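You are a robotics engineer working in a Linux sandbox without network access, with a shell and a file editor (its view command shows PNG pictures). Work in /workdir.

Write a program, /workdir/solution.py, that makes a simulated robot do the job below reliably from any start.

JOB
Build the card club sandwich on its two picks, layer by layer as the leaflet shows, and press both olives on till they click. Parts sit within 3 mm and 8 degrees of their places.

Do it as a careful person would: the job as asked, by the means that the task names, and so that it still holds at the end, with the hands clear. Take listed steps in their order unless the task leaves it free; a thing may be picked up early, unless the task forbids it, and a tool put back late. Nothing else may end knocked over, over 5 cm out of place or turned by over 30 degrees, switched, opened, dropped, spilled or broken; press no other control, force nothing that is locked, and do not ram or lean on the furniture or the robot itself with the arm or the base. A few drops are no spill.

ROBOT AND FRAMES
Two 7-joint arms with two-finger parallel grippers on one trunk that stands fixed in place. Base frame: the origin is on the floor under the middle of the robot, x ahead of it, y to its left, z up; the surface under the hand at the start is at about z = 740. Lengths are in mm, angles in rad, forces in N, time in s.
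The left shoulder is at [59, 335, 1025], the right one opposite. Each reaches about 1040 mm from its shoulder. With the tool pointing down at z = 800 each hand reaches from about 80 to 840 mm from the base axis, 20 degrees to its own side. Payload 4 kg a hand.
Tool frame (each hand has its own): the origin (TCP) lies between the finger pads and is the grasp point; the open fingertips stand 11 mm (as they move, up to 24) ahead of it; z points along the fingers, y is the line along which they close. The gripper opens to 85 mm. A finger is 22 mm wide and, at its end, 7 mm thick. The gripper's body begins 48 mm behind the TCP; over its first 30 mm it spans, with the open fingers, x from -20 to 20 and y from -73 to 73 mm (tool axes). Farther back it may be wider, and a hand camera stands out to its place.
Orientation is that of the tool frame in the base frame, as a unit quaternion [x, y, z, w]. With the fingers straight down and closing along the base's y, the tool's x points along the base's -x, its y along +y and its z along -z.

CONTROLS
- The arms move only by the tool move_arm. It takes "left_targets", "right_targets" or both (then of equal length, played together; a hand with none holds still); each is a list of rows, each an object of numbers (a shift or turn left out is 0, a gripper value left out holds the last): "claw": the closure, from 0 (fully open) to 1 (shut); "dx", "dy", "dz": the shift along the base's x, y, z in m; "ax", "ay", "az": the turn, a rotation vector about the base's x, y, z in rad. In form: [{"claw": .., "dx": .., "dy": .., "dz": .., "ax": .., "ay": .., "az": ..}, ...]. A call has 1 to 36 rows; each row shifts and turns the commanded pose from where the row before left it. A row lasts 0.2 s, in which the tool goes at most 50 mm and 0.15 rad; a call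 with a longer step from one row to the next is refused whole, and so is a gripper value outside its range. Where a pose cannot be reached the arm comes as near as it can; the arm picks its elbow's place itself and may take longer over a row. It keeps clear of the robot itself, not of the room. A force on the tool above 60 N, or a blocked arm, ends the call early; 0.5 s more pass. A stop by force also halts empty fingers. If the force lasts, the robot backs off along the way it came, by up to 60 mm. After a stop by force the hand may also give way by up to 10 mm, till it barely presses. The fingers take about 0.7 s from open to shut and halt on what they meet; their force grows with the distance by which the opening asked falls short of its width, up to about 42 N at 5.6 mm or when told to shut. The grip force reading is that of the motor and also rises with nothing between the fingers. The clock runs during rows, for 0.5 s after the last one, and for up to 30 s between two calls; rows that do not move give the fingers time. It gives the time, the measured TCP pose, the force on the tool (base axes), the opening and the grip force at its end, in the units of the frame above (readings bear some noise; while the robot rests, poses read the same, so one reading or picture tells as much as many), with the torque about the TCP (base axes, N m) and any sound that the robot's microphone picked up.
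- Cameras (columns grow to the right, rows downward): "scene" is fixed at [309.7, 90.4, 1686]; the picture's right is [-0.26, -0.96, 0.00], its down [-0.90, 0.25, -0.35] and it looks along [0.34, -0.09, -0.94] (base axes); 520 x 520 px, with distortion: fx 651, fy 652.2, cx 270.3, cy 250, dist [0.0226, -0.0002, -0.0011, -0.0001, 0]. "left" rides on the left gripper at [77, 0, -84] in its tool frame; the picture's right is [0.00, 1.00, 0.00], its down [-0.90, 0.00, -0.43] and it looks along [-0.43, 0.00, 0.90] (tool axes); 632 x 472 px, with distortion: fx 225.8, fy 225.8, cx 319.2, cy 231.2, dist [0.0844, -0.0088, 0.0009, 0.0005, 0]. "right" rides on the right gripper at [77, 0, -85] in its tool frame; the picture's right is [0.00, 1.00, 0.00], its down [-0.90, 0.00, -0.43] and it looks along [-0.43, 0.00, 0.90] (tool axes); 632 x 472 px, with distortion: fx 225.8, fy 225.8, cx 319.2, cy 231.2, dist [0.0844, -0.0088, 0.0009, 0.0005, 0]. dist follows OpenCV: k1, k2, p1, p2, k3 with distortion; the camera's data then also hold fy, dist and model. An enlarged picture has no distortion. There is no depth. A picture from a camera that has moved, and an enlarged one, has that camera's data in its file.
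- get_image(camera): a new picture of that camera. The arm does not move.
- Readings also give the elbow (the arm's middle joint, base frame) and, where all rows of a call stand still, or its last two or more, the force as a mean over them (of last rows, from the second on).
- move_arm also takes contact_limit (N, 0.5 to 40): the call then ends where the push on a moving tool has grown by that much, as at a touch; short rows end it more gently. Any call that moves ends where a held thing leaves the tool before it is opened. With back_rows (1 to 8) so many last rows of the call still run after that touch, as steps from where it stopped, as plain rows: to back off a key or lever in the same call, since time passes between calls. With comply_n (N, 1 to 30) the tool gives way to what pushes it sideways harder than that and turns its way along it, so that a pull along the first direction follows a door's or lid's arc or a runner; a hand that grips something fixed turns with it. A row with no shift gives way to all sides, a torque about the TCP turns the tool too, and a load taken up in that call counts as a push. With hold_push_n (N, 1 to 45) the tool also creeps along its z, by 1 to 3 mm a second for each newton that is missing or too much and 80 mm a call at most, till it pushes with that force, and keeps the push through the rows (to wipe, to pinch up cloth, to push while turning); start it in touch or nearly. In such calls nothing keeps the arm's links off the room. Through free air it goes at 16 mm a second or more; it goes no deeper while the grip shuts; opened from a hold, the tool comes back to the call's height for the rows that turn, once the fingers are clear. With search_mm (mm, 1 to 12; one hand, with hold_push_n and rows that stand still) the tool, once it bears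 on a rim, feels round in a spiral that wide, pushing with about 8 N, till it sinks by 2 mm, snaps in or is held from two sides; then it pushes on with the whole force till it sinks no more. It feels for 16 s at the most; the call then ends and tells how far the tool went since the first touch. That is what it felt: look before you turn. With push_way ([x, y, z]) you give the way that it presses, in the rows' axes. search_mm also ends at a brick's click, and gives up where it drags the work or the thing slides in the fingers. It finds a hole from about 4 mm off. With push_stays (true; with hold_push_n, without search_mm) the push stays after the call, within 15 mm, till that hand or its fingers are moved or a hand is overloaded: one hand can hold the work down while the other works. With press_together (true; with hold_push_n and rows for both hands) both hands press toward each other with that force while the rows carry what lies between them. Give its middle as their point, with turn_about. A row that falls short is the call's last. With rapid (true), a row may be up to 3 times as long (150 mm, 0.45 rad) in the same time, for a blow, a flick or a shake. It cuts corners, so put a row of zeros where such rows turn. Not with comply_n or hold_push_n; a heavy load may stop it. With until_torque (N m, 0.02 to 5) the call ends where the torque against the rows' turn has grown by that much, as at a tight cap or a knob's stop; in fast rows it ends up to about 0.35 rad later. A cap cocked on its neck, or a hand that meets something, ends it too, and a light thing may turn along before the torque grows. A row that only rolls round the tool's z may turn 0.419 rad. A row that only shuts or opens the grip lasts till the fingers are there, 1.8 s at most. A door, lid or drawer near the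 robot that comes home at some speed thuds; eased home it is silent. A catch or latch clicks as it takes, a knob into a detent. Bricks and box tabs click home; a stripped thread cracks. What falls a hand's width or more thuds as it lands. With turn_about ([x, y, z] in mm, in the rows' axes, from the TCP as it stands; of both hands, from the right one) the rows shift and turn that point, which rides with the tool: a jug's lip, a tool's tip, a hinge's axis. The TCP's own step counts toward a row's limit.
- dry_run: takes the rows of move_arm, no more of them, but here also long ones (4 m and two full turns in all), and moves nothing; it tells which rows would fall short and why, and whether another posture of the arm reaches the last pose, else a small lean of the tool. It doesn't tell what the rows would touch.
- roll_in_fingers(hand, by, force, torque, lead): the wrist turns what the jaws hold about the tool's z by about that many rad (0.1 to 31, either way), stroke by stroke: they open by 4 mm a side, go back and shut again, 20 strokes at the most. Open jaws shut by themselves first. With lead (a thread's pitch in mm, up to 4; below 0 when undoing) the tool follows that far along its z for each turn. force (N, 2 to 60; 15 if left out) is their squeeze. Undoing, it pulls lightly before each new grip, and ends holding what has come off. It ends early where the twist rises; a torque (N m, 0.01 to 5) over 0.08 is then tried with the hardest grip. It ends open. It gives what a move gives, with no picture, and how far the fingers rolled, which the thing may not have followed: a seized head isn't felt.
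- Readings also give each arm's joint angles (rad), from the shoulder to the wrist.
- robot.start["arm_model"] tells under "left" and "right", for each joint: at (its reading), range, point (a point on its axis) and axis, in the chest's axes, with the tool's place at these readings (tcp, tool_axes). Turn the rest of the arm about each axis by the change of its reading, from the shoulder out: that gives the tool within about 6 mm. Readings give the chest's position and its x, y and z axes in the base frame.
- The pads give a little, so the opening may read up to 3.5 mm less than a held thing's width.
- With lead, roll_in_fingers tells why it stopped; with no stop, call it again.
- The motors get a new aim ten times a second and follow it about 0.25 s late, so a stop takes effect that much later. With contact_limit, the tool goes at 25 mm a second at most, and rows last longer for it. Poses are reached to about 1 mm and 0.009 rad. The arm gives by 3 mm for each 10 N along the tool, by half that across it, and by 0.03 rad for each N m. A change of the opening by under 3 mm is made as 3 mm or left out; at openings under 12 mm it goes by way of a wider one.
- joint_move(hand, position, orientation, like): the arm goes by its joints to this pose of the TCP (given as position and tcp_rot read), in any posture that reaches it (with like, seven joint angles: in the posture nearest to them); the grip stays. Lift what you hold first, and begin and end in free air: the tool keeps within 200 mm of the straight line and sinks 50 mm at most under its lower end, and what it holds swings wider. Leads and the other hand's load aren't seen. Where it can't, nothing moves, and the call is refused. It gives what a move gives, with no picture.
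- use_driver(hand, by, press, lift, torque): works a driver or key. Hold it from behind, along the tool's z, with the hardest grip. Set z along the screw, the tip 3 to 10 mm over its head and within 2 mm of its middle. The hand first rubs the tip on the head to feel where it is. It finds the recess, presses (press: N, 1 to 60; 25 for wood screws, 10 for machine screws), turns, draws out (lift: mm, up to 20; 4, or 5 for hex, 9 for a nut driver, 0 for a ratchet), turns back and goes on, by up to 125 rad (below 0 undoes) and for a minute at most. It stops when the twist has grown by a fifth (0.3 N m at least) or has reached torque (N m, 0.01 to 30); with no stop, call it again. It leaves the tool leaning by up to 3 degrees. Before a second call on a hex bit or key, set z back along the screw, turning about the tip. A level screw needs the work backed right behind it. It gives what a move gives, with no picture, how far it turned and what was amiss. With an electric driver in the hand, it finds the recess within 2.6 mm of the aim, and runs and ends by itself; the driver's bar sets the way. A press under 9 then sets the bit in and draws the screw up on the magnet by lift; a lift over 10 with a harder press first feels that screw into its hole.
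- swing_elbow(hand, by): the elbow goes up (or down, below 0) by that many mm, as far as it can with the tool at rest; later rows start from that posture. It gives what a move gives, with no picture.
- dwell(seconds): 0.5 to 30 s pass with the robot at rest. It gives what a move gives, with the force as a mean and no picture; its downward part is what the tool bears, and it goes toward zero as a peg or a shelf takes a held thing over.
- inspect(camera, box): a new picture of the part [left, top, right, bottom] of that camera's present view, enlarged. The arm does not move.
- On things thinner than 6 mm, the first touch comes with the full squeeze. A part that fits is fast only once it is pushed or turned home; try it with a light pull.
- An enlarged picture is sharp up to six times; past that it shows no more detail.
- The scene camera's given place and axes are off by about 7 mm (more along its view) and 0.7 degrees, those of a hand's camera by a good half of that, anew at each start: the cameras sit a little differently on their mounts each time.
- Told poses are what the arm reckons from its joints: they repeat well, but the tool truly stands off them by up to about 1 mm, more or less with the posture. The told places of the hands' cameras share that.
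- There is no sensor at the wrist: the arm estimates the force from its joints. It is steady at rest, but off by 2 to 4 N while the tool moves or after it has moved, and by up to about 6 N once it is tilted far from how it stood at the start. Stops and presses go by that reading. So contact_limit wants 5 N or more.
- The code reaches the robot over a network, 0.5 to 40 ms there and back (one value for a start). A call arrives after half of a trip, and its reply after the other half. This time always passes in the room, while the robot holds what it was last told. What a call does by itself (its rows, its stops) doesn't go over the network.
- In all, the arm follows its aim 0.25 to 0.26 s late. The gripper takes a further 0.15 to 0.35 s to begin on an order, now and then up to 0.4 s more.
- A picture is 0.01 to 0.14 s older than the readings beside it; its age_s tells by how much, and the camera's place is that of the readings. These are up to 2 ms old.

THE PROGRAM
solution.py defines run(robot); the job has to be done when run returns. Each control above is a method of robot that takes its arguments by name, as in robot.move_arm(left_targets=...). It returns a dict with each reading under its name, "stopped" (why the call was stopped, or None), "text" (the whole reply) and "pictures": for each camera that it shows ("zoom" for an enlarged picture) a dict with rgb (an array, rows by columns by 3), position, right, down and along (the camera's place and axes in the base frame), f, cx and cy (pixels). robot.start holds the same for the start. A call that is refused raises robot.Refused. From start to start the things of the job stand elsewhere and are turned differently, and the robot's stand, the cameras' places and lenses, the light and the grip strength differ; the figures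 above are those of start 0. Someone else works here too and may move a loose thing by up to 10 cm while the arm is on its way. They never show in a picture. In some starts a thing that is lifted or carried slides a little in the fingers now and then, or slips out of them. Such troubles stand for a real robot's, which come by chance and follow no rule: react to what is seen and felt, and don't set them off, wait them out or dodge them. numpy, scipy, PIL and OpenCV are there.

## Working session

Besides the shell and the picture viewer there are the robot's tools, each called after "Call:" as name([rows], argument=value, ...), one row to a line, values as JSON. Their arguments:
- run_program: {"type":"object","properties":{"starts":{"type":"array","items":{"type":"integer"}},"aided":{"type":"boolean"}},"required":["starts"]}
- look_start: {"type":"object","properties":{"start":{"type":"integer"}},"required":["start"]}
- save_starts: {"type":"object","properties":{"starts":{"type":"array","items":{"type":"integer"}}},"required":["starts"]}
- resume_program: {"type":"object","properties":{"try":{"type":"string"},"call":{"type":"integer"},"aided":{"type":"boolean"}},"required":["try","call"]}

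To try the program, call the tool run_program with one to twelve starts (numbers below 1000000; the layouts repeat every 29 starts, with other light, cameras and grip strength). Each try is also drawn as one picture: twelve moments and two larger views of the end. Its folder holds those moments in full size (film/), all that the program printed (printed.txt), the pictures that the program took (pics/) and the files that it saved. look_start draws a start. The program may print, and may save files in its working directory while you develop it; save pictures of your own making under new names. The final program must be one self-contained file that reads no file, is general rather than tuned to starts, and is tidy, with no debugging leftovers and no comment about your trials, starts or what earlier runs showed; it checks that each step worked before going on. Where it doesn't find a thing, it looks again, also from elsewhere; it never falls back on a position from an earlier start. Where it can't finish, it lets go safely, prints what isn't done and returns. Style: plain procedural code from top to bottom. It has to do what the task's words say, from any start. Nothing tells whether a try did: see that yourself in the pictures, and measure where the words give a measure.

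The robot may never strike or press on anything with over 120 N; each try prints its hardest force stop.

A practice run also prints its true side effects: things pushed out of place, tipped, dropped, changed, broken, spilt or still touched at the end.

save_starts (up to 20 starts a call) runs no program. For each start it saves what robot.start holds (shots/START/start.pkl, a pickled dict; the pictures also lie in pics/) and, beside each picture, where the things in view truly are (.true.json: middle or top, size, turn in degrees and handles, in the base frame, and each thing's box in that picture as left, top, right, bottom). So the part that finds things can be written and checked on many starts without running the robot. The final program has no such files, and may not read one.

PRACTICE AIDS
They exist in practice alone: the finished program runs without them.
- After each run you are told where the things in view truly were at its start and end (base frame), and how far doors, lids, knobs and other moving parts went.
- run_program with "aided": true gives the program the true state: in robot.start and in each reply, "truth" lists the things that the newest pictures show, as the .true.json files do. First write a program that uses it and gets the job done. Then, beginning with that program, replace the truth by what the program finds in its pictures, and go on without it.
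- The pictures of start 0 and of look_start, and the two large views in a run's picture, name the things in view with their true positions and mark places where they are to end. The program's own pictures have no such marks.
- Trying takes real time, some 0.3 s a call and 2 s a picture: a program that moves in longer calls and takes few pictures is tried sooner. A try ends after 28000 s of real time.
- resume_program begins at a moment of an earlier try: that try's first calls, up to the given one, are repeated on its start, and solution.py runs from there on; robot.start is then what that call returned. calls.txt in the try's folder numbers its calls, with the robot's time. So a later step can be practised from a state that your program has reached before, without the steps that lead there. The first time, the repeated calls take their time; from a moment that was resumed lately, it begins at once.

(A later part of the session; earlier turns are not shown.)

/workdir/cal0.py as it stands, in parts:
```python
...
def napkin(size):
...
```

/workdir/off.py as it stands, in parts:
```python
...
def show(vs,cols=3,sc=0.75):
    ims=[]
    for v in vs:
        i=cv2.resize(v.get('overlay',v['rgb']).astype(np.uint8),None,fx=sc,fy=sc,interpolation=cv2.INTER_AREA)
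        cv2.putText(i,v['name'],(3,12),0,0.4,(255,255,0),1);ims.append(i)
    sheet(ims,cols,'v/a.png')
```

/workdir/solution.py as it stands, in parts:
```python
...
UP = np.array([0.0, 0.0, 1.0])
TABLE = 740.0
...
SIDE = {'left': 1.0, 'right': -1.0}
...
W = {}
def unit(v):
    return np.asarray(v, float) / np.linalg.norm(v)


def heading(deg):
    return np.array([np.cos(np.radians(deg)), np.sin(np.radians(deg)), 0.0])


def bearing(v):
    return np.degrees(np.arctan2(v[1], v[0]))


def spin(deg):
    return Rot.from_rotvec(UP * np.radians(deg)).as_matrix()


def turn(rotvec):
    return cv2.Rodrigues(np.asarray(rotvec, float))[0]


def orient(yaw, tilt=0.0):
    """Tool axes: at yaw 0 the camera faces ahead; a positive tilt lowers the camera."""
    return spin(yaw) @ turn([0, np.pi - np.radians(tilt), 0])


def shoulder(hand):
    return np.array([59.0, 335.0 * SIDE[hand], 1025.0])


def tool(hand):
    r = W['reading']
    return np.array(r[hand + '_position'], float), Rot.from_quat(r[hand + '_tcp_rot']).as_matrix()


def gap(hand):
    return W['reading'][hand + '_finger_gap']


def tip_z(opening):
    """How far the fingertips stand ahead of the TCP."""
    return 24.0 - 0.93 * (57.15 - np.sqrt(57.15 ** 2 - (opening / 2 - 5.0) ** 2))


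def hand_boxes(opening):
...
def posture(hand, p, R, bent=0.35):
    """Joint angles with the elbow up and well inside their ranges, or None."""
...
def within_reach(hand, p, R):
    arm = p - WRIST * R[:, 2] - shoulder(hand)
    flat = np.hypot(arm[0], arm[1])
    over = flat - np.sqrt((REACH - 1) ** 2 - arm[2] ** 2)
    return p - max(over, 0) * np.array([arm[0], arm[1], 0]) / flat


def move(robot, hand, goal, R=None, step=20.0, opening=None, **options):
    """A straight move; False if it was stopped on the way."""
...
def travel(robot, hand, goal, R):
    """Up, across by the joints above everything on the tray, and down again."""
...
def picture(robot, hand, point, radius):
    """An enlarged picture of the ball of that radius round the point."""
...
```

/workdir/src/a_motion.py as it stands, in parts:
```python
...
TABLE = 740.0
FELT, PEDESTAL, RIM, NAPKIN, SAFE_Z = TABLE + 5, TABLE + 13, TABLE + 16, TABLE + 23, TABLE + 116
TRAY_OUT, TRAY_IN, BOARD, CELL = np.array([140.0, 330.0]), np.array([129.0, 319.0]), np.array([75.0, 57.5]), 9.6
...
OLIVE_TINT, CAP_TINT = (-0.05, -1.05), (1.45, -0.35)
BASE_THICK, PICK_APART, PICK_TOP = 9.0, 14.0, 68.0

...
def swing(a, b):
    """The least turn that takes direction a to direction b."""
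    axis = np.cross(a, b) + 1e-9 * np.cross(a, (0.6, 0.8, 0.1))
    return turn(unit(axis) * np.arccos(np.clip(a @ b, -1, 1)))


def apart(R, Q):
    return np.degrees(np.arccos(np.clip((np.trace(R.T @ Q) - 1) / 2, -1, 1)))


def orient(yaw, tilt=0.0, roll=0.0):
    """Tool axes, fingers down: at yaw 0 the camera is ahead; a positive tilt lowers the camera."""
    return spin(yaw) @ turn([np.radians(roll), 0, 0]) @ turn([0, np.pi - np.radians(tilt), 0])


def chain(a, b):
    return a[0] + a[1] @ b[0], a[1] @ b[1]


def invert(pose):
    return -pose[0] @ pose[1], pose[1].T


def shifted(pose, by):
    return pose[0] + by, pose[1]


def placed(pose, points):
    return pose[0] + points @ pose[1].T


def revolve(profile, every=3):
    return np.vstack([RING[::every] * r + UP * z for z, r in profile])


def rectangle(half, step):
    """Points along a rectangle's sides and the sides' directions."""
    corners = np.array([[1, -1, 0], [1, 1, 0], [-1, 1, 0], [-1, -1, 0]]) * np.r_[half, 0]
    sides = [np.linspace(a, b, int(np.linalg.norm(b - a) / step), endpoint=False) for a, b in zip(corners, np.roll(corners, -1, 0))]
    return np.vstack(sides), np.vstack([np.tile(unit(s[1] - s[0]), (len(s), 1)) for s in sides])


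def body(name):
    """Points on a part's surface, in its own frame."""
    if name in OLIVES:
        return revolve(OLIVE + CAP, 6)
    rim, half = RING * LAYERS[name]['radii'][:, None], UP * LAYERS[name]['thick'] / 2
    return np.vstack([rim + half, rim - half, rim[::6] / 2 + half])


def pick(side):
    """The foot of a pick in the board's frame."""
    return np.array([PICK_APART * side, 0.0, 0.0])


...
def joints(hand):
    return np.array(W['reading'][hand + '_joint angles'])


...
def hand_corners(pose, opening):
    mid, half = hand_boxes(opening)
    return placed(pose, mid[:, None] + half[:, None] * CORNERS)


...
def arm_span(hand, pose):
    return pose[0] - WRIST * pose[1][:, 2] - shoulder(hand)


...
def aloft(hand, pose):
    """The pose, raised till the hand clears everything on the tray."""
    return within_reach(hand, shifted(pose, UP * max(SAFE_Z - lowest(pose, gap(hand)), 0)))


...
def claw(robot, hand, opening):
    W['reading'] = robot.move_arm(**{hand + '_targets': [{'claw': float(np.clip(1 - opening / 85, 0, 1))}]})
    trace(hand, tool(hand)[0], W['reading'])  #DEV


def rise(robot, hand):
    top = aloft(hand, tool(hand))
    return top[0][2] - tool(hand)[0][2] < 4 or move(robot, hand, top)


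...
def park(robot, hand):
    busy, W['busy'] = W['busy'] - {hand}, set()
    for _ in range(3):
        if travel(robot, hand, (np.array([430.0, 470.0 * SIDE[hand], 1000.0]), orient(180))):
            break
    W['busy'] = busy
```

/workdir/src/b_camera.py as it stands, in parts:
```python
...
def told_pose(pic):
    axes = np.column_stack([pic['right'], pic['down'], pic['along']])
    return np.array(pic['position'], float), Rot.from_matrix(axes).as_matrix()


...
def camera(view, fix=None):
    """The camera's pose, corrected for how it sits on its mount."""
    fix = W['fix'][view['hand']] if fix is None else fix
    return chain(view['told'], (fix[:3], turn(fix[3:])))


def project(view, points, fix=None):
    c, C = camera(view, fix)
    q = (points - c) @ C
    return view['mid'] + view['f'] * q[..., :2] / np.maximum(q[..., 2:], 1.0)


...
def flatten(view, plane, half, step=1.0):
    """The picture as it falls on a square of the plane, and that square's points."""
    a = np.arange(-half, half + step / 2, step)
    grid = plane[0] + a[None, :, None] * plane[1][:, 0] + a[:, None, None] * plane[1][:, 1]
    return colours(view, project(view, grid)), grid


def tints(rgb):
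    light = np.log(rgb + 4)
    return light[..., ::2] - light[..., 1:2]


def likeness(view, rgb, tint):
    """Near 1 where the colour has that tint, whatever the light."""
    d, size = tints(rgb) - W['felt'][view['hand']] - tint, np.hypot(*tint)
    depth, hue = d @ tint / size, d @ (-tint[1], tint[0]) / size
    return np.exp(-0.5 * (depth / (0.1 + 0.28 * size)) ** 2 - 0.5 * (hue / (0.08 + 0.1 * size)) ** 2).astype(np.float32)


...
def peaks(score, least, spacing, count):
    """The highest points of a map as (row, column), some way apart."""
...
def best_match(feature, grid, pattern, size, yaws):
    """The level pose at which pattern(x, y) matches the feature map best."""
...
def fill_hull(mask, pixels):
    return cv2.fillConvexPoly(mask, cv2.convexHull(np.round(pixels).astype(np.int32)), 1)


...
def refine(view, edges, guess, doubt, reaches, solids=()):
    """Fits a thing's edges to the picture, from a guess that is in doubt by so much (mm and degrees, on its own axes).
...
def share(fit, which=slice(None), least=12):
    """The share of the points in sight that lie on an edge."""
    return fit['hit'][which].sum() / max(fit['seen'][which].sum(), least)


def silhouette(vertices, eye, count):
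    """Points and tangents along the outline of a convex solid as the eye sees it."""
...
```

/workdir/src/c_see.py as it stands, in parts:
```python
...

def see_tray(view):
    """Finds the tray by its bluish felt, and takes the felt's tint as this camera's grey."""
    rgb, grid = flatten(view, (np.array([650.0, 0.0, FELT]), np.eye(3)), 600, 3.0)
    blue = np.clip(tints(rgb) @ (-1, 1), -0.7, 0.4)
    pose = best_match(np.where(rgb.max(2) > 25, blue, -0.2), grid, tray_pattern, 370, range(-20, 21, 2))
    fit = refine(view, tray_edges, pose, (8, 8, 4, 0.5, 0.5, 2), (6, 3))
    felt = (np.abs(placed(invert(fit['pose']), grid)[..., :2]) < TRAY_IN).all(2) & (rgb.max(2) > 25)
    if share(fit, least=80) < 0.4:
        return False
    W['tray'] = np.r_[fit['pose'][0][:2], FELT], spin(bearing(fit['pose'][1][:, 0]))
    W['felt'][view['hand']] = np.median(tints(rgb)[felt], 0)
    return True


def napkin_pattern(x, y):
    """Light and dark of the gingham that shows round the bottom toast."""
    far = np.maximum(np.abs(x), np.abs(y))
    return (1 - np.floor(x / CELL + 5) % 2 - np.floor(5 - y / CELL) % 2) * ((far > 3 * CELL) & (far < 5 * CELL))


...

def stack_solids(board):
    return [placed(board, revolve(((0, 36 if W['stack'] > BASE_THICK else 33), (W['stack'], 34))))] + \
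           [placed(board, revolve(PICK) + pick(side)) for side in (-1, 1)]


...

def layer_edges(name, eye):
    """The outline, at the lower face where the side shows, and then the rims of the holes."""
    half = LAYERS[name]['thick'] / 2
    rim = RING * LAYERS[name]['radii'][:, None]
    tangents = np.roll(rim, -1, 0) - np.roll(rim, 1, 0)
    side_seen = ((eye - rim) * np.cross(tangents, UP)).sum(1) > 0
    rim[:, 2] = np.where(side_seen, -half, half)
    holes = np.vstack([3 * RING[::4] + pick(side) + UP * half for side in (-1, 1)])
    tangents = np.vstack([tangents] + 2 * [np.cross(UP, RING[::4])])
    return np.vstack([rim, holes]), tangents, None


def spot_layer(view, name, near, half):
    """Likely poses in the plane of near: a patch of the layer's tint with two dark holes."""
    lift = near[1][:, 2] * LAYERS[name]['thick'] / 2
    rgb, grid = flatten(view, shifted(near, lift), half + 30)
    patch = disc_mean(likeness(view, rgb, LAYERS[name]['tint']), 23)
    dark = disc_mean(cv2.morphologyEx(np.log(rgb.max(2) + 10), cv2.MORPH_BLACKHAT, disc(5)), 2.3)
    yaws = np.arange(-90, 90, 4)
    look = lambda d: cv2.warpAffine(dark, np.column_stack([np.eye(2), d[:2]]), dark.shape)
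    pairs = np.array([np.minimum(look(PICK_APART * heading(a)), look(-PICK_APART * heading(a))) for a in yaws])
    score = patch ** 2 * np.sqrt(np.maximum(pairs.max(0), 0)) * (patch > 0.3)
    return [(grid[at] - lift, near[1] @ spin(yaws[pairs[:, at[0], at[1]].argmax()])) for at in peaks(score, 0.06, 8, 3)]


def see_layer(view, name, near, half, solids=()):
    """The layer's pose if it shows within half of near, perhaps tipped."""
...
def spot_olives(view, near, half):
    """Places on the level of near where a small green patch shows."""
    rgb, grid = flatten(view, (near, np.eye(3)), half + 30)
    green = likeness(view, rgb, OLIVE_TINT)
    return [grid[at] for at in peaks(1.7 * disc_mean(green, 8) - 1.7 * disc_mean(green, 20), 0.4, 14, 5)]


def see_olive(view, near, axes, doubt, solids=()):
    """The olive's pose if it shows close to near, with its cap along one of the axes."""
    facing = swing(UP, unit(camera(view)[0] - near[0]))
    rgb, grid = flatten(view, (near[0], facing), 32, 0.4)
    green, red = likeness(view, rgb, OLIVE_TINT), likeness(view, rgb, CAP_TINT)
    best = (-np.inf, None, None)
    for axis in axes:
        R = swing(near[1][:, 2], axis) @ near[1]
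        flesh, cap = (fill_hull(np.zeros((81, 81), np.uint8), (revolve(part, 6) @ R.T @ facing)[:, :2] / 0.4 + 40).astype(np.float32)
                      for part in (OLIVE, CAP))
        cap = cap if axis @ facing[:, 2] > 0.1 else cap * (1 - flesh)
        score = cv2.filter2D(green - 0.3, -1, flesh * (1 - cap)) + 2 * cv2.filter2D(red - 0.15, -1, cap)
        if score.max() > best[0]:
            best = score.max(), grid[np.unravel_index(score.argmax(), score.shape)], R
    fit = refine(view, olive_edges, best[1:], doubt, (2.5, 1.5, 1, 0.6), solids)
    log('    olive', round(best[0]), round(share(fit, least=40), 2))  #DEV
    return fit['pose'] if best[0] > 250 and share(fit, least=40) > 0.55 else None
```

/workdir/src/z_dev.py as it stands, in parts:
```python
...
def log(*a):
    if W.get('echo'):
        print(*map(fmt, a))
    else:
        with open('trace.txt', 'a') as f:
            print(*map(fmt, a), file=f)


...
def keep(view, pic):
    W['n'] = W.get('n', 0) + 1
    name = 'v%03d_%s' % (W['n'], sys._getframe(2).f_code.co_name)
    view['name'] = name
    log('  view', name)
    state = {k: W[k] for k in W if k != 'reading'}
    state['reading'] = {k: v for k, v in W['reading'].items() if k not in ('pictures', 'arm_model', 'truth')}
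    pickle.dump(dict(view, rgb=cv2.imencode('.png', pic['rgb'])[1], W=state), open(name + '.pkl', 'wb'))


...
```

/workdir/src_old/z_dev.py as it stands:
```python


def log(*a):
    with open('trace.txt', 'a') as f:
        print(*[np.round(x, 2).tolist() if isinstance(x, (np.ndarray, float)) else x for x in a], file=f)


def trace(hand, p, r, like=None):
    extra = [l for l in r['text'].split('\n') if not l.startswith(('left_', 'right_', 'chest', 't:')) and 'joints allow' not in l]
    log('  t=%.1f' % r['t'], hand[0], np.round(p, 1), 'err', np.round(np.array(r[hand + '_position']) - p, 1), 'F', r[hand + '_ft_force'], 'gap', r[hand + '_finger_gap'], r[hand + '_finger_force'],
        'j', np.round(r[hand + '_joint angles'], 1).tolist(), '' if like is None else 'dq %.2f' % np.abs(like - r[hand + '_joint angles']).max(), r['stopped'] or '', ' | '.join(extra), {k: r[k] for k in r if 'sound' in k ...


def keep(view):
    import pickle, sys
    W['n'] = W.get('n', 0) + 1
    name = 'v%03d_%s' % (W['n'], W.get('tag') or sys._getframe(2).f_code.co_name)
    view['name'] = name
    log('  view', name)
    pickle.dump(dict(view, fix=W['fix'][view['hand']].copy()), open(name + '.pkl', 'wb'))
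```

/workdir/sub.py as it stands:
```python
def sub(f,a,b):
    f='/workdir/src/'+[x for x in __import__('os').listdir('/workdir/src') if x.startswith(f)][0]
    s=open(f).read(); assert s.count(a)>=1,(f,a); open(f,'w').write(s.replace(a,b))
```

View /workdir/v/a.png

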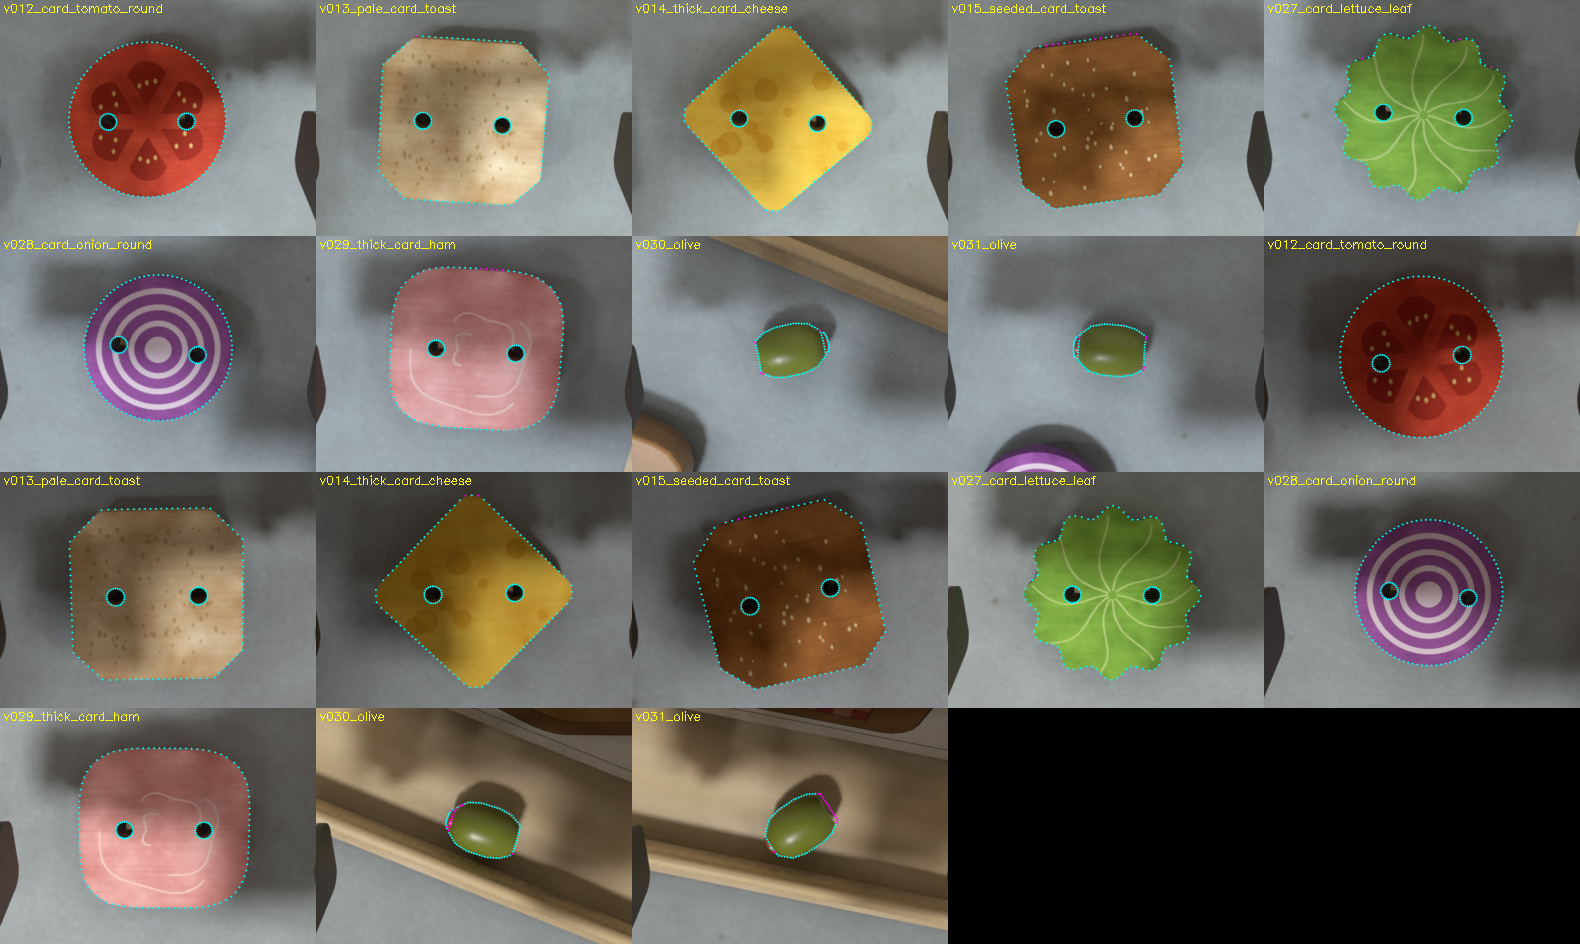

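```bash
cd /workdir && python3 - <<'EOF'
from sub import sub
sub('a_','TABLE + 116','TABLE + 120')
sub('a_','at yaw 0 the camera is ahead','at yaw 0 the camera looks ahead')
sub('a_','BASE_THICK, PICK_APART, PICK_TOP = 9.0, 14.0, 68.0','BASE_THICK, PICK_APART, PICK_TOP, OLIVE_REST = 9.0, 14.0, 68.0, 68.3')
s=open('src/c_see.py').read()
a=s.index('def see_tray');b=s.index('def napkin_pattern')
s=s[:a]+'''def fit_tray(view, guess):
    fit = refine(view, tray_edges, guess, (8, 8, 2, 0.3, 0.3, 2), (6, 3, 1.5))
    if share(fit, least=60) > 0.6:
        W['tray'] = np.r_[fit['pose'][0][:2], FELT], spin(bearing(fit['pose'][1][:, 0]))
    return share(fit, least=60) > 0.6


def see_tray(view):
    """Finds the tray by its bluish felt, and takes the felt's tint as this camera's grey."""
    rgb, grid = flatten(view, (np.array([650.0, 0.0, FELT]), np.eye(3)), 600, 3.0)
    lit = rgb.max(2) > 25
    blue = np.where(lit, np.clip(tints(rgb) @ (-1, 1), -0.7, 0.4), -0.2)
    if not fit_tray(view, best_match(blue, grid, tray_pattern, 370, range(-20, 21, 2))):
        return False
    felt = (np.abs(placed(invert(W['tray']), grid)[..., :2]) < TRAY_IN).all(2) & lit
    W['felt'][view['hand']] = np.median(tints(rgb)[felt], 0)
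    return True


'''+s[b:]
a=s.index('def stack_solids');b=s.index('def layer_edges')
s=s[:a]+'''def pick_solids(board):
    return [placed(board, revolve(((W['stack'], 2.5),) + PICK[1:]) + pick(side)) for side in (-1, 1)]


def fit_board(view, guess, solids=(), lean=0.01):
    """Fits the napkin's checks and, if they agree, notes where the board stands."""
    stack = placed(guess, revolve(((0, 35), (W['stack'], 34))))
    fit = refine(view, napkin_edges, guess, (4, 4, 4, lean, lean, 3), (3, 2, 1), [stack] + pick_solids(guess) + list(solids))
    fit['good'] = share(fit, least=40) > 0.75
    if fit['good']:
        W['board'] = fit['pose'][0], spin(bearing(fit['pose'][1][:, 0]))
    return fit


def see_board(view, solids=(), lean=0.01):
    """Looks all over the tray for the napkin."""
    rgb, grid = flatten(view, (np.r_[W['tray'][0][:2], NAPKIN], np.eye(3)), 320, 1.6)
    light = np.log(rgb[..., 1] + 10)
    on_tray = (np.abs(placed(invert(W['tray']), grid)[..., :2]) < TRAY_OUT + 15).all(2)
    feature = np.clip(light - cv2.blur(light, (12, 12)), -0.4, 0.4) * on_tray
    return fit_board(view, best_match(feature, grid, napkin_pattern, 68, range(0, 360, 4)), solids, lean)


def pick_edges(side, eye):
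    points, tangents = silhouette(revolve(PICK) + pick(side), eye, 160)
    bare = points[:, 2] > W['stack'] + 1
    return points[bare], tangents[bare], None


'''+s[b:]
s=s.replace("peaks(score, 0.06, 8, 3)]","peaks(score, 0.06, 8 if half < 40 else 30, 3)]")
a=s.index('def see_olive')
s=s[:a]+'''def match_olive(view, near, axes, doubt):
    """How well, and in which pose, an olive shows close to near with its cap along one of the axes."""
    facing = swing(UP, unit(camera(view)[0] - near[0]))
    rgb, grid = flatten(view, (near[0], facing), 32, 0.4)
    green, red = likeness(view, rgb, OLIVE_TINT), likeness(view, rgb, CAP_TINT)
    best = (-np.inf, None, None)
    for axis in axes:
        R = swing(near[1][:, 2], axis) @ near[1]
        flesh, cap = (fill_hull(np.zeros((81, 81), np.uint8), (revolve(part, 6) @ R.T @ facing)[:, :2] / 0.4 + 40).astype(np.float32)
                      for part in (OLIVE, CAP))
        cap = cap if axis @ facing[:, 2] > 0.1 else cap * (1 - flesh)
        score = cv2.filter2D(green - 0.3, -1, flesh * (1 - cap)) + 2 * cv2.filter2D(red - 0.15, -1, cap)
        if score.max() > best[0]:
            best = score.max(), grid[np.unravel_index(score.argmax(), score.shape)], R
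    fit = refine(view, olive_edges, best[1:], doubt, (2.5, 1.5, 1, 0.6))
    log('    olive', round(best[0]), round(share(fit, least=40), 2))  #DEV
    return share(fit, least=40) * (best[0] > 250), fit['pose']


def see_loose_olive(view, near):
    """The pose of an olive that lies or stands close to near, set down on what is under it."""
    quality, (p, R) = match_olive(view, near, [heading(a) for a in range(0, 360, 15)] + [UP], (4, 4, 4, 8, 8, 1))
    if quality < 0.5:
        return None
    stands, ray = R[2, 2] > 0.7, p - camera(view)[0]
    level = UP if stands else heading(bearing(R[:, 2]))
    drop = ground(p) + (12 if stands else 9) - p[2]
    if abs(drop) < 4 + 0.02 * np.linalg.norm(ray) and level @ R[:, 2] > 0.96:
        return p + ray * drop / ray[2], swing(R[:, 2], level) @ R
    return p, R


def see_held_olive(view, near):
    """The pose of the olive between the fingers, where it may have slid and turned."""
    best = match_olive(view, near, [near[1][:, 2]], (2, 2, 2, 6, 6, 1))
    if best[0] < 0.8:
        axes = [near[1] @ orient(yaw, tilt)[:, 2] for tilt in range(10, 180, 16) for yaw in range(0, 360, 20)]
        quality, pose = match_olive(view, near, axes, (3, 3, 3, 12, 12, 1))
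        best = (quality, pose) if quality > best[0] + 0.07 else best
    return best[1] if best[0] > 0.5 else None


def see_loose(view, name, near):
    """The pose of a part that rests close to near, or None."""
    pose = see_loose_olive(view, near) if name in OLIVES else see_layer(view, name, near, 25)
    return pose if pose and pose[0][2] > ground(pose[0]) - 1 else None


def see_threaded(view, name, pose):
    """Whether the part shows in that pose on the picks."""
    if name in OLIVES:
        quality, found = match_olive(view, pose, [pose[1][:, 2]], (1.5, 1.5, 1.5, 5, 5, 1))
    else:
        fit = refine(view, lambda eye: layer_edges(name, eye), pose, (4, 4, 4, 6, 6, 4), (3, 2, 1), pick_solids(W['board']))
        face = flatten(view, shifted(pose, pose[1][:, 2] * height(name) / 2), 17)[0]
        quality, found = share(fit, slice(len(RING)), 40) * (likeness(view, face, LAYERS[name]['tint']).mean() > 0.3), fit['pose']
    log('    threaded', name, round(quality, 2), found[0] - pose[0], apart(found[1], pose[1]))  #DEV
    return quality > 0.45 and np.linalg.norm(found[0] - pose[0]) < 3 and apart(found[1], pose[1]) < (15 if name in OLIVES else 7)
'''
open('src/c_see.py','w').write(s)
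sub('a_','''def pick(side):''','''def height(name):
    return 24.0 if name in OLIVES else LAYERS[name]['thick']


def pick(side):''')
EOF
cat > src/d_plan.py <<'EOF'


# ---------------------------------------------------------------- planning

def ground(points):
    """The height of table, tray, board or stack under the points."""
    beyond = (np.abs(placed(invert(W['tray']), points)[..., :2]) - TRAY_OUT).max(-1)
    b = placed(invert(W['board']), points)[..., :2]
    return np.select([np.linalg.norm(b, axis=-1) < 35, (np.abs(b) < BOARD).all(-1), beyond > 0, beyond > -6],
                     [NAPKIN + W['stack'], NAPKIN, TABLE, RIM], FELT)


def headroom(pose, opening):
    corners = hand_corners(pose, opening)
    return np.min(corners[..., 2] - ground(corners))


def clutter(name, near, radius=220):
    """Points on all that stands about near, but for the named part."""
    tray, board = W['tray'], W['board']
    solids = [placed(tray, rectangle(TRAY_OUT - inset, 4)[0]) + UP * (RIM - FELT) for inset in (0, 6)]
    solids += [placed(board, rectangle(BOARD, 5)[0]), placed(board, revolve(((W['stack'] - 4, 33), (W['stack'] - 4, 20))))]
    shaft = revolve([(z, 2.5) for z in np.arange(PICK_TOP, W['stack'], -5)], 24)
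    solids += [placed(board, shaft + pick(side)) for side in (-1, 1)]
    solids += [placed(board, body(OLIVES[0]) + pick(side) + UP * OLIVE_REST) for side in W['topped']]
    solids += [revolve(((0, 18), (0, 9)), 6) + np.r_[p[:2], PEDESTAL] for p in W['pedestals'].values()]
    solids += [placed(pose, body(other)) for other, pose in W['parts'].items() if other != name]
    leaflet = max([tray[0][0] + TRAY_OUT[0] + 22] + [W['parts'][o][0][0] + 18 for o in OLIVES if o in W['parts']])
    solids += [np.array([(leaflet + 0.7 * z, near[1] + y, TABLE + z) for z in range(0, 260, 13) for y in range(-150, 151, 15)])]
    points = np.vstack(solids)
    return points[np.linalg.norm((points - near)[:, :2], axis=1) < radius]


def crowding(pose, opening, points):
    """A cost that grows as the hand comes close to the points."""
    mid, half = hand_boxes(opening)
    room = np.max(np.abs(placed(invert(pose), points)[:, None] - mid) - half, axis=2).min()
    return 6 * max(3 - room, 0) + 100 * (room < 0.3)


def effort(hand, poses, start):
    """A cost for going from the posture start through the poses, and the last posture."""
    cost = 0.0
    for pose in poses:
        q = posture(hand, pose)
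        if q is None:
            return np.inf, None
        cost += np.abs(q - start).max() + 0.1 * max(np.linalg.norm(arm_span(hand, pose)) - 700, 0)
        start = q
    return cost, start


def free_pick(hand):
    """The farther pick is topped first, so that its olive is not in the way."""
    return max((side for side in (-1, 1) if side not in W['topped']),
               key=lambda side: np.linalg.norm(placed(W['board'], pick(side)) - shoulder(hand)))


def seats(hand, name):
    """The poses, in the board's frame, in which the part may come to rest."""
    if name in OLIVES:
        return [(pick(free_pick(hand)) + UP * OLIVE_REST, spin(a)) for a in range(0, 360, 15)]
    return [(UP * (W['stack'] + height(name) / 2), spin(a)) for a in (0, 180)]


def over_seat(name, seat, grip, above):
    """The tool's pose with the part's underside that far above the picks' tips."""
    return chain(chain(W['board'], (np.r_[seat[0][:2], PICK_TOP + above + height(name) / 2], seat[1])), grip)


def release_pose(seat, grip, width):
    """The tool's pose with the part as near to its seat as the fingers allow, and how far off that is."""
    pose = chain(chain(W['board'], seat), grip)
    lift = max(2.0, 1 - headroom(pose, width))
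    return shifted(pose, UP * lift), lift


def outlook(hand, hover):
    """A pose near hover from which the camera sees the napkin past what the fingers hold."""
    lean = np.arctan2(hover[1][2, 0], -hover[1][2, 2])
    pose = aloft(hand, (hover[0], hover[1] @ turn([0, np.clip(lean, -0.5, 0.5) - lean, 0])))
    eye, ray = chain(pose, W['mount'][hand])[0], pose[1] @ (-0.26, 0, 0.97)
    return within_reach(hand, shifted(pose, W['board'][0] - eye - ray * (W['board'][0][2] - eye[2]) / ray[2]))


def choose_seat(hand, name, grip, width, start, points):
    """The cheapest seat for a part held with that grip (the tool's pose in the part's frame), and its cost."""
    best = (np.inf, None)
    if name in OLIVES and abs(grip[1][2, 1]) > 0.3:
        return best
    for seat in seats(hand, name):
        hover = over_seat(name, seat, grip, 10)
        cost, q = effort(hand, [hover], start)
        if cost >= best[0]:
            continue
        down, lift = release_pose(seat, grip, width)
        if lift < (6 if name in OLIVES else 14):
            cost += effort(hand, [down, outlook(hand, hover)], q)[0] + crowding(down, width + 8, points) + 0.5 * lift
            best = (cost, seat) if cost < best[0] else best
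    return best


def grasp_axes(name, R):
    """Tool axes that suit the part, each with a cost."""
    if name in LAYERS:
        return [(abs(tilt) * (0.7 if tilt < 0 else 0.9), R @ orient(hold, tilt))
                for hold in LAYERS[name]['holds'] for tilt in (0, -8, 8, -16, 16, -24, -32, -40)]
    found = []
    for yaw in range(0, 360, 15):
        for tilt in (0, -15, 15, -30, -45):
            for roll in (0, -14, 14):
                Q = orient(bearing(R[:, 2]) + yaw, tilt, roll)
                askew = abs(Q[:, 1] @ R[:, 2])
                found.append((0.05 * abs(tilt) + 0.5 * abs(roll) + (0 if askew < 0.1 else 12 if askew > 0.95 else 35), Q))
    return found


def grasps(name):
    """Ways to take the part, the cheapest first, as (cost, tool pose, the part's width between the pads)."""
    p, R = W['parts'][name]
    surface, found = body(name) @ R.T, []
    for cost, Q in grasp_axes(name, R):
        width = np.ptp(surface @ Q[:, 1])
        cost += 25 * sum(apart(Q, old) < 25 for old in W['failed'])
        for aside in (0.0, -5.0, 5.0):
            depth = 9.0 if name in OLIVES else height(name) / 2 + 2.5
            pose = p - Q @ (aside, 0, tip_z(width) - depth), Q
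            back = max(0.8 - min(headroom(pose, width), headroom(pose, width + 10)), 0) / max(-Q[2, 2], 0.3)
            bite = min(depth - back, 11 - abs(aside)) - 1 if name in OLIVES else depth - back + height(name) / 2
            if bite > 2:
                found.append((cost + 0.4 * abs(aside) + 6 * max(5.5 - bite, 0), shifted(pose, -back * Q[:, 2]), width))
    return sorted(found, key=lambda grasp: grasp[0])


def before_grasp(hand, pose):
    return within_reach(hand, shifted(pose, -32 * pose[1][:, 2]))


def stands_at(hand, pose):
    return np.linalg.norm(tool(hand)[0] - pose[0]) < 14 and apart(tool(hand)[1], pose[1]) < 14


def choose_grasp(name):
    """The best way to take the part, if it can be one from which it goes straight onto the picks."""
    part = W['parts'][name]
    here, there = clutter(name, part[0]), clutter(name, W['board'][0])
    best = (np.inf, None)
    for base, pose, width in grasps(name):
        if base > best[0]:
            break
        for hand in SIDE:
            look = before_grasp(hand, pose)
            cost, q = effort(hand, [look, pose], joints(hand))
            cost += base + 0.02 * np.linalg.norm(part[0] - shoulder(hand)) - 12 + 8 * (not stands_at(hand, look))
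            if cost >= best[0]:
                continue
            tight, opening = min((max(crowding(at, width + play, here) for at in (pose, look)) + extra, min(width + play, 85))
                                 for play, extra in ((13, 0), (7, 5)))
            if cost + tight < best[0]:
                cost += tight + min(choose_seat(hand, name, chain(invert(part), pose), width, q, there)[0], 60)
                best = (cost, dict(hand=hand, pose=pose, width=width, opening=opening)) if cost < best[0] else best
    log('  grasp', name, best[0], *([best[1]['hand'], best[1]['pose'], best[1]['width']] if best[1] else []))  #DEV
    return best[1]


def choose_spot(hand, name, grip, axes):
    """The tool's pose for laying the part on a free spot of the tray, an olive with its cap toward the arm."""
    points = clutter(name, W['tray'][0], 400)
    best = (np.inf, None)
    for spot in placed(W['tray'], np.array([(x, y, 0.0) for x in range(-90, 91, 20) for y in range(-280, 281, 20)])):
        room = np.linalg.norm((points - spot)[:, :2], axis=1).min()
        base = max(60 - room, 0) + 0.05 * np.linalg.norm(spot - shoulder(hand))
        if ground(spot) > FELT or room < np.abs(body(name)).max() + 8 or base >= best[0]:
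            continue
        for yaw in range(0, 360, 20):
            R = spin(yaw) @ axes @ grip[1].T
            pose = chain((spot + UP * (0.5 - (body(name) @ R[2]).min()), R), grip)
            pose = shifted(pose, UP * max(0.5 - headroom(pose, gap(hand)), 0))
            cost = base - 12 * (name in OLIVES) * (R[:, 2] @ heading(bearing(shoulder(hand) - spot)) - 1)
            if cost < best[0]:
                cost += effort(hand, [aloft(hand, pose), pose], joints(hand))[0] + crowding(pose, gap(hand) + 10, points)
                best = (cost, pose) if cost < best[0] else best
    return best[1]


def choose_press(name, cap):
    """The hand, and its axes, for pressing on the cap with shut fingertips, as upright as it can."""
    points, best = clutter(name, cap), (np.inf, None)
    for hand in SIDE:
        for tilt in range(0, -41, -5):
            for yaw in range(0, 360, 20):
                R = orient(yaw, tilt)
                pose = cap - R[:, 2] * tip_z(0), R
                cost = -tilt + 8 * (hand not in W['busy']) + effort(hand, [shifted(pose, UP * 12), pose], joints(hand))[0]
                if cost < best[0]:
                    cost += crowding(shifted(pose, UP * 2), 0, points)
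                    best = (cost, (hand, R)) if cost < best[0] else best
    return best[1]
EOF
cat > src/e_job.py <<'EOF'


# ---------------------------------------------------------------- looking round

def begin(robot):
    W.update(reading=robot.start, busy=set(), mount={}, fix={}, lens={}, felt={}, parts={}, pedestals={},
             stack=BASE_THICK, topped=[], failed=[], asked=85.0)
    for hand in SIDE:
        pic = robot.start['pictures'][hand]
        W['mount'][hand] = chain(invert(tool(hand)), told_pose(pic))
        W['fix'][hand] = np.zeros(6)
        W['lens'][hand] = (pic['f'], pic['cx'], pic['cy']) + pic['rgb'].shape[:2]


def overlook(robot, hand, point, z=1010.0):
    """Takes the camera to look straight down near the point."""
    return travel(robot, hand, within_reach(hand, (np.array([np.clip(point[0] - 110, 430, 620), point[1], z]), orient(180, -25))))


def calibrate(robot, hand, first):
    """Finds how the camera sits on its mount from views of the napkin from several sides."""
    fits = [first]
    for lean, way, yaw in ((20, 0, 70), (20, 0, 180), (40, 55, 180), (40, -55, 180), (20, 0, 290)):
        middle = W['board'][0]
        out = bearing(middle - shoulder(hand))
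        R = turn(-heading(out + way + 90) * np.radians(lean)) @ orient(out + yaw * SIDE[hand])
        if travel(robot, hand, aloft(hand, (middle - R[:, 2] * (125 + lean), R))):
            fits.append(see_board(picture(robot, hand, middle, 80), lean=1.0))
    fits = [fit for fit in fits if fit['good']]

    def misses(x):
        off = [((project(f['view'], placed((x[6:9], spin(x[9])), f['points']), x[:6]) - f['marks']) * f['across']).sum(1)[f['hit']]
               for f in fits]
        return np.concatenate(off + [x[:3] / 4, x[3:6] / 0.007])

    start = np.r_[np.zeros(6), W['board'][0], bearing(W['board'][1][:, 0])]
    result = least_squares(misses, start, x_scale=np.repeat([1, 0.005, 1], [3, 3, 4]))
    log('calibrated', hand, len(fits), result.x[:3], np.degrees(result.x[3:6]), result.x[6:], result.fun.std())  #DEV
    if len(fits) < 5 or result.fun.std() > 1.2:
        return False
    W['fix'][hand], W['board'] = result.x[:6], (result.x[6:9], spin(result.x[9]))
    return True


def get_bearings(robot, hand):
    """Finds tray and board with this hand's camera and calibrates it."""
    for y in (0.0, -40.0, 150.0, -150.0):
        middle = np.array([660.0, y - 40 + 60 * SIDE[hand], FELT])
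        if not overlook(robot, hand, middle, 1050.0):
            continue
        view = picture(robot, hand, middle, 1000)
        if see_tray(view) and see_board(view, lean=1.0)['good']:
            fit = see_board(picture(robot, hand, W['board'][0], 80), lean=1.0)
            if fit['good'] and calibrate(robot, hand, fit):
                return True
    return False


def likely_poses(view, name, point):
    """Where the part seems to be: about the point on the table, or caught on the stack."""
    levels = [(np.r_[point[:2], PEDESTAL], 250)]
    if W['failed']:
        levels += [(W['board'][0] + UP * z, 50) for z in np.arange(PICK_TOP + 3, W['stack'], -18).tolist() + [W['stack'] + 3]]
    if name in LAYERS:
        return [pose for p, half in levels for pose in spot_layer(view, name, (p, np.eye(3)), half)]
    return [(p, np.eye(3)) for near, half in levels for p in spot_olives(view, near, half)]


def is_other_olive(name, point):
    others = [pose[0] for other, pose in W['parts'].items() if other in OLIVES and other != name]
    others += [placed(W['board'], pick(side) + UP * OLIVE_REST) for side in W['topped']]
    return name in OLIVES and any(np.linalg.norm(point - p) < 13 for p in others)


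def survey(robot, point, names):
    """Looks down on the point and notes the tray, the board and those of the named parts that show."""
    hand = 'left' if point[1] > -30 else 'right'
    if not overlook(robot, hand, point):
        return
    view = picture(robot, hand, np.r_[point[:2], FELT], 200)
    if not fit_tray(view, W['tray']):
        see_tray(picture(robot, hand, point, 1000))
    see_board(view)
    for name in names:
        for near in likely_poses(view, name, point):
            if near[0][0] > W['tray'][0][0] + TRAY_OUT[0] + 80 or is_other_olive(name, near[0]):
                continue
            pose = see_loose(picture(robot, hand, near[0], 45), name, near)
            if pose and not is_other_olive(name, pose[0]):
                W['parts'][name] = pose
                log('found', name, pose)  #DEV
                break


def find(robot, names, first=()):
    """Looks from above, place after place, till the named parts are all known."""
    around = [(0, 170), (0, -170), (0, 0), (-170, -150), (-170, 150), (-40, -400), (-40, 400), (60, -100), (60, 100)]
    for point in list(first) + list(placed(W['tray'], np.array([(x, y, 0.0) for x, y in around]))):
        missing = [name for name in names if name not in W['parts']]
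        if missing:
            survey(robot, point, missing)
    return all(name in W['parts'] for name in names)


def find_board(robot, hand):
    """Looks for the board from above, with the hand that is at work."""
    for dy in (0, 120, -120):
        point = W['board'][0] + (0, dy, 0)
        if overlook(robot, hand, point) and see_board(picture(robot, hand, point, 200))['good']:
            return True
    return False


# ---------------------------------------------------------------- handling the parts

def holding(hand):
    return gap(hand) > W['asked'] + 2.5


def let_go(robot, hand):
    claw(robot, hand, gap(hand) + 9)
    rise(robot, hand)


def lose(name, point):
    """Forgets where the part is, but for the place to look first."""
    W['parts'].pop(name, None)
    W['last seen'] = point


def take(robot, name):
    """Takes the part after a close look; gives the hand and its pose in the part's frame, or None."""
    plan = choose_grasp(name)
    for _ in range(4):
        if plan is None:
            break
        hand, near = plan['hand'], W['parts'][name]
        rise(robot, hand)
        claw(robot, hand, plan['opening'])
        if not travel(robot, hand, before_grasp(hand, plan['pose'])):
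            W['failed'].append(plan['pose'][1])
            break
        pose = see_loose(picture(robot, hand, near[0], 28 if name in OLIVES else 55), name, near)
        if pose is None:
            break
        W['parts'][name] = pose
        plan = choose_grasp(name)
        if plan is None or plan['hand'] != hand or not stands_at(hand, before_grasp(hand, plan['pose'])):
            continue
        if abs(gap(hand) - plan['opening']) > 3:
            claw(robot, hand, plan['opening'])
        move(robot, hand, shifted(plan['pose'], -18 * plan['pose'][1][:, 2]), 8, contact_limit=8)
        move(robot, hand, plan['pose'], 5, contact_limit=8)
        if np.linalg.norm(tool(hand)[0] - plan['pose'][0]) < 3:
            W['asked'] = 0.0 if name in OLIVES else plan['width'] - 6
            claw(robot, hand, W['asked'])
            if holding(hand) and gap(hand) < plan['width'] + 5:
                p, R = tool(hand)
                return hand, chain(invert(shifted(pose, R[:, 1] * (R[:, 1] @ (p - pose[0])))), (p, R))
            claw(robot, hand, plan['opening'])
        W['failed'].append(plan['pose'][1])
        move(robot, hand, before_grasp(hand, plan['pose']))
        break
    lose(name, W['parts'][name][0])
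    return None


def measure_grip(robot, hand, name, grip):
    """The grip as the camera shows it, or None, and the picture."""
    near = chain(tool(hand), invert(grip))
    view = picture(robot, hand, near[0], 25 if name in OLIVES else 58)
    pose = see_held_olive(view, near) if name in OLIVES else see_layer(view, name, near, 20)
    log('  held', name, *([chain(invert(tool(hand)), pose), 'change', (pose[0] - near[0]) @ tool(hand)[1], apart(pose[1], near[1])] if pose else ['NOT SEEN']))  #DEV
    return pose and chain(invert(pose), tool(hand)), view


def held_solid(hand, name, grip):
    return placed(chain(tool(hand), invert(grip)), body(name) * 1.05)


def board_stayed(view, hand, name, grip, seat):
    """Corrects the board's place from just above the picks; False if it is no longer there."""
    solids = [held_solid(hand, name, grip)]
    if name in OLIVES:
        fit = refine(view, lambda eye: pick_edges(np.sign(seat[0][0]), eye), W['board'], (1, 1, 0.5, 0.01, 0.01, 0.01), (2, 1, 0.6), solids)
        if share(fit, least=20) > 0.6:
            W['board'] = fit['pose'][0], W['board'][1]
    else:
        fit = fit_board(view, W['board'], solids)
    return fit['seen'].sum() < 15 or share(fit) > 0.45


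def set_down(robot, hand, name, grip, axes):
    """Lays the part on the tray, to be taken anew."""
    pose = choose_spot(hand, name, grip, axes)
    log('set down', name, pose)  #DEV
    if pose and travel(robot, hand, shifted(pose, UP * 12)):
        move(robot, hand, pose, 3, contact_limit=6)
    elif holding(hand):
        p, R = tool(hand)
        move(robot, hand, (np.r_[p[:2], FELT + 20], R), 4, contact_limit=6)
    W['parts'][name] = chain(tool(hand), invert(grip))
    let_go(robot, hand)


def slide_on(robot, hand, name, grip, seat):
    """Lowers the part over the tips, sees that it went on straight, and lets it go on its seat."""
    if not (move(robot, hand, over_seat(name, seat, grip, 2.5), 3, contact_limit=6) and
            move(robot, hand, over_seat(name, seat, grip, -6.5), 2, contact_limit=6)):
        return False
    pose = chain(tool(hand), invert(grip))
    if not see_threaded(picture(robot, hand, pose[0], 25 if name in OLIVES else 50), name, pose):
        return False
    move(robot, hand, release_pose(seat, grip, gap(hand))[0], 4, contact_limit=6)
    let_go(robot, hand)
    return True


def thread(robot, name, hand, grip):
    """Carries the held part to the board and threads it on; gives its seat, or None if it is not there."""
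    axes, looked = tool(hand)[1], False
    del W['parts'][name]
    rise(robot, hand)
    for _ in range(10):
        if not holding(hand):
            break
        grip = measure_grip(robot, hand, name, grip)[0] or grip
        cost, seat = choose_seat(hand, name, grip, gap(hand), joints(hand), clutter(name, W['board'][0]))
        log('  seat', name, cost, seat)  #DEV
        if cost > 100:
            break
        board = W['board']
        if not travel(robot, hand, outlook(hand, over_seat(name, seat, grip, 10))):
            continue
        if not see_board(picture(robot, hand, board[0], 85), [held_solid(hand, name, grip)])['good']:
            if not looked and holding(hand):
                looked = find_board(robot, hand)
                continue
        looked = False
        if np.linalg.norm(W['board'][0] - board[0]) > 12 or apart(W['board'][1], board[1]) > 8:
            continue
        hover = over_seat(name, seat, grip, 10)
        if not (move(robot, hand, hover, 10, contact_limit=8) if name in LAYERS else travel(robot, hand, hover)):
            continue
        seen, view = measure_grip(robot, hand, name, grip)
        if seen and board_stayed(view, hand, name, seen, seat):
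            grip = seen
            if np.linalg.norm(over_seat(name, seat, grip, 10)[0] - hover[0]) < 8 and slide_on(robot, hand, name, grip, seat):
                return seat
        if holding(hand):
            move(robot, hand, shifted(hover, UP * 8), 5)
    if holding(hand):
        set_down(robot, hand, name, grip, axes)
    else:
        log('LOST', name)  #DEV
        W['failed'].append(-axes)
        lose(name, tool(hand)[0])
        rise(robot, hand)
    return None


def seat_taken(name):
    """The seat on which the part was last seen, or None."""
    p, R = chain(invert(W['board']), W['parts'][name])
    if name in OLIVES:
        seat = pick(np.sign(p[0])) + UP * OLIVE_REST, R
        return seat if np.linalg.norm((p - seat[0]) * (1, 1, 0.4)) < 5 and R[2, 2] > 0.9 else None
    return next((seat for seat in seats(None, name) if np.linalg.norm(p - seat[0]) < 3.5 and apart(R, seat[1]) < 7), None)


def press(robot, name, side):
    """Presses the olive on that pick with the shut fingertips till it clicks."""
    for limit in (24, 24, 32, 40):
        board = W['board']
        rest = lambda: placed(W['board'], pick(side) + UP * OLIVE_REST)
        plan = choose_press(name, rest() + UP * 12)
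        if plan is None:
            return False
        hand, R = plan
        at = lambda above: (rest() + UP * (12 + above) - R[:, 2] * tip_z(0), R)
        rise(robot, hand)
        claw(robot, hand, 0)
        if not travel(robot, hand, outlook(hand, at(35))):
            continue
        if not see_board(picture(robot, hand, board[0], 85))['good']:
            find_board(robot, hand)
        if np.linalg.norm(W['board'][0] - board[0]) > 12 or tool(hand)[0][2] > 980:
            continue
        if not see_threaded(picture(robot, hand, rest(), 28), name, (rest(), np.eye(3))):
            return False
        if move(robot, hand, at(12), 10, contact_limit=8) and move(robot, hand, at(3), 3, contact_limit=8):
            move(robot, hand, at(-1.3 * limit), 2, contact_limit=limit)
            clicked = any(sound in W['reading']['text'] for sound in ('snap', 'click'))
            move(robot, hand, at(limit), 6)
            if clicked:
                return True
    return False


def add_part(robot, name):
    """Gets one layer or olive onto the picks, whatever happens to it on the way."""
    W['failed'], W['last seen'] = [], W['board'][0]
    for _ in range(12):
        log('==', name, _)  #DEV
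        if not find(robot, [name], [W['last seen']]):
            return False
        seat = seat_taken(name)
        if seat is None:
            held = take(robot, name)
            seat = held and thread(robot, name, *held)
            if seat is None:
                continue
            pose = chain(W['board'], seat)
            done = name in OLIVES or see_threaded(picture(robot, held[0], pose[0], 50), name, pose)
        else:
            done = True
        lose(name, W['board'][0])
        if done and name in LAYERS:
            W['stack'] += height(name)
            return True
        if done and press(robot, name, np.sign(seat[0][0])):
            W['topped'].append(np.sign(seat[0][0]))
            return True
        W['failed'].append(-np.eye(3))
    return False


def run(robot):
    begin(robot)
    for hand in SIDE:
        park(robot, hand)
    left = list(LAYERS) + list(OLIVES)
    if get_bearings(robot, 'right') and get_bearings(robot, 'left'):
        find(robot, left)
        W['pedestals'] = {name: pose[0] for name, pose in W['parts'].items() if name in LAYERS}
        while left and add_part(robot, left[0]):
            left.pop(0)
    for hand in list(W['busy']):
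        park(robot, hand)
    print('Not done: ' + ', '.join(left) if left else 'The sandwich is built and both olives have clicked.')
EOF
cat > build.sh <<'EOF'
#!/bin/sh
cd /workdir
if [ "$1" = final ]; then cat src/[a-e]_*.py | grep -v '#DEV' > solution.py; else cat src/[a-e]_*.py src/z_dev.py > solution.py; fi
python3 -m py_compile solution.py && wc -l solution.py
EOF
chmod +x build.sh; ./build.sh
```

```text
1217 solution.py
```

Call:
run_program(starts=[16])

```text
start 16: the program ran to its end; ended at 188 s after 71 calls; force stops 0; side effects: none; picture: runs/013_start16/film.png
truly, at the start (base frame, mm): sandwich board with two picks middle [627.0, -18.0, 788.0], turned 6.0 degrees; card lettuce leaf middle [705.0, -240.0, 755.0], turned -82.0 degrees; card tomato round middle [600.0, 160.0, 756.0], turned -102.0 degrees; card onion round middle [600.0, -140.0, 755.0], turned -75.0 degrees; pale card toast middle [705.0, 260.0, 757.0], turned -96.0 degrees; thick card ham middle [600.0, -240.0, 755.0], turned -80.0 degrees; thick card cheese middle [705.0, 160.0, 755.0], turned -104.0 degrees; seeded card toast middle [600.0, 260.0, 757.0], turned -85.0 degrees; wooden olive middle [742.0, -135.0, 754.0], turned 101.0 degrees; wooden olive middle [710.0, -170.0, 757.0], turned 90.0 degrees; sandwich project tray middle [645.0, 10.0, 748.0], turned -90.0 degrees; club sandwich leaflet middle [920.0, -17.0, 873.0], turned -87.0 degrees
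truly, at the end (base frame, mm): sandwich board with two picks middle [627.0, -18.0, 788.0], turned 6.0 degrees; card lettuce leaf middle [705.0, -240.0, 755.0], turned -82.0 degrees; card tomato round middle [600.0, 160.0, 756.0], turned -102.0 degrees; card onion round middle [600.0, -140.0, 755.0], turned -75.0 degrees; pale card toast middle [705.0, 260.0, 757.0], turned -96.0 degrees; thick card ham middle [600.0, -240.0, 755.0], turned -80.0 degrees; thick card cheese middle [705.0, 160.0, 755.0], turned -104.0 degrees; seeded card toast middle [600.0, 260.0, 757.0], turned -85.0 degrees; wooden olive middle [742.0, -135.0, 754.0], turned 101.0 degrees; wooden olive middle [710.0, -170.0, 757.0], turned 90.0 degrees
Not done: lettuce, tomato, onion, pale toast, ham, cheese, seeded toast, first olive, second olive
```

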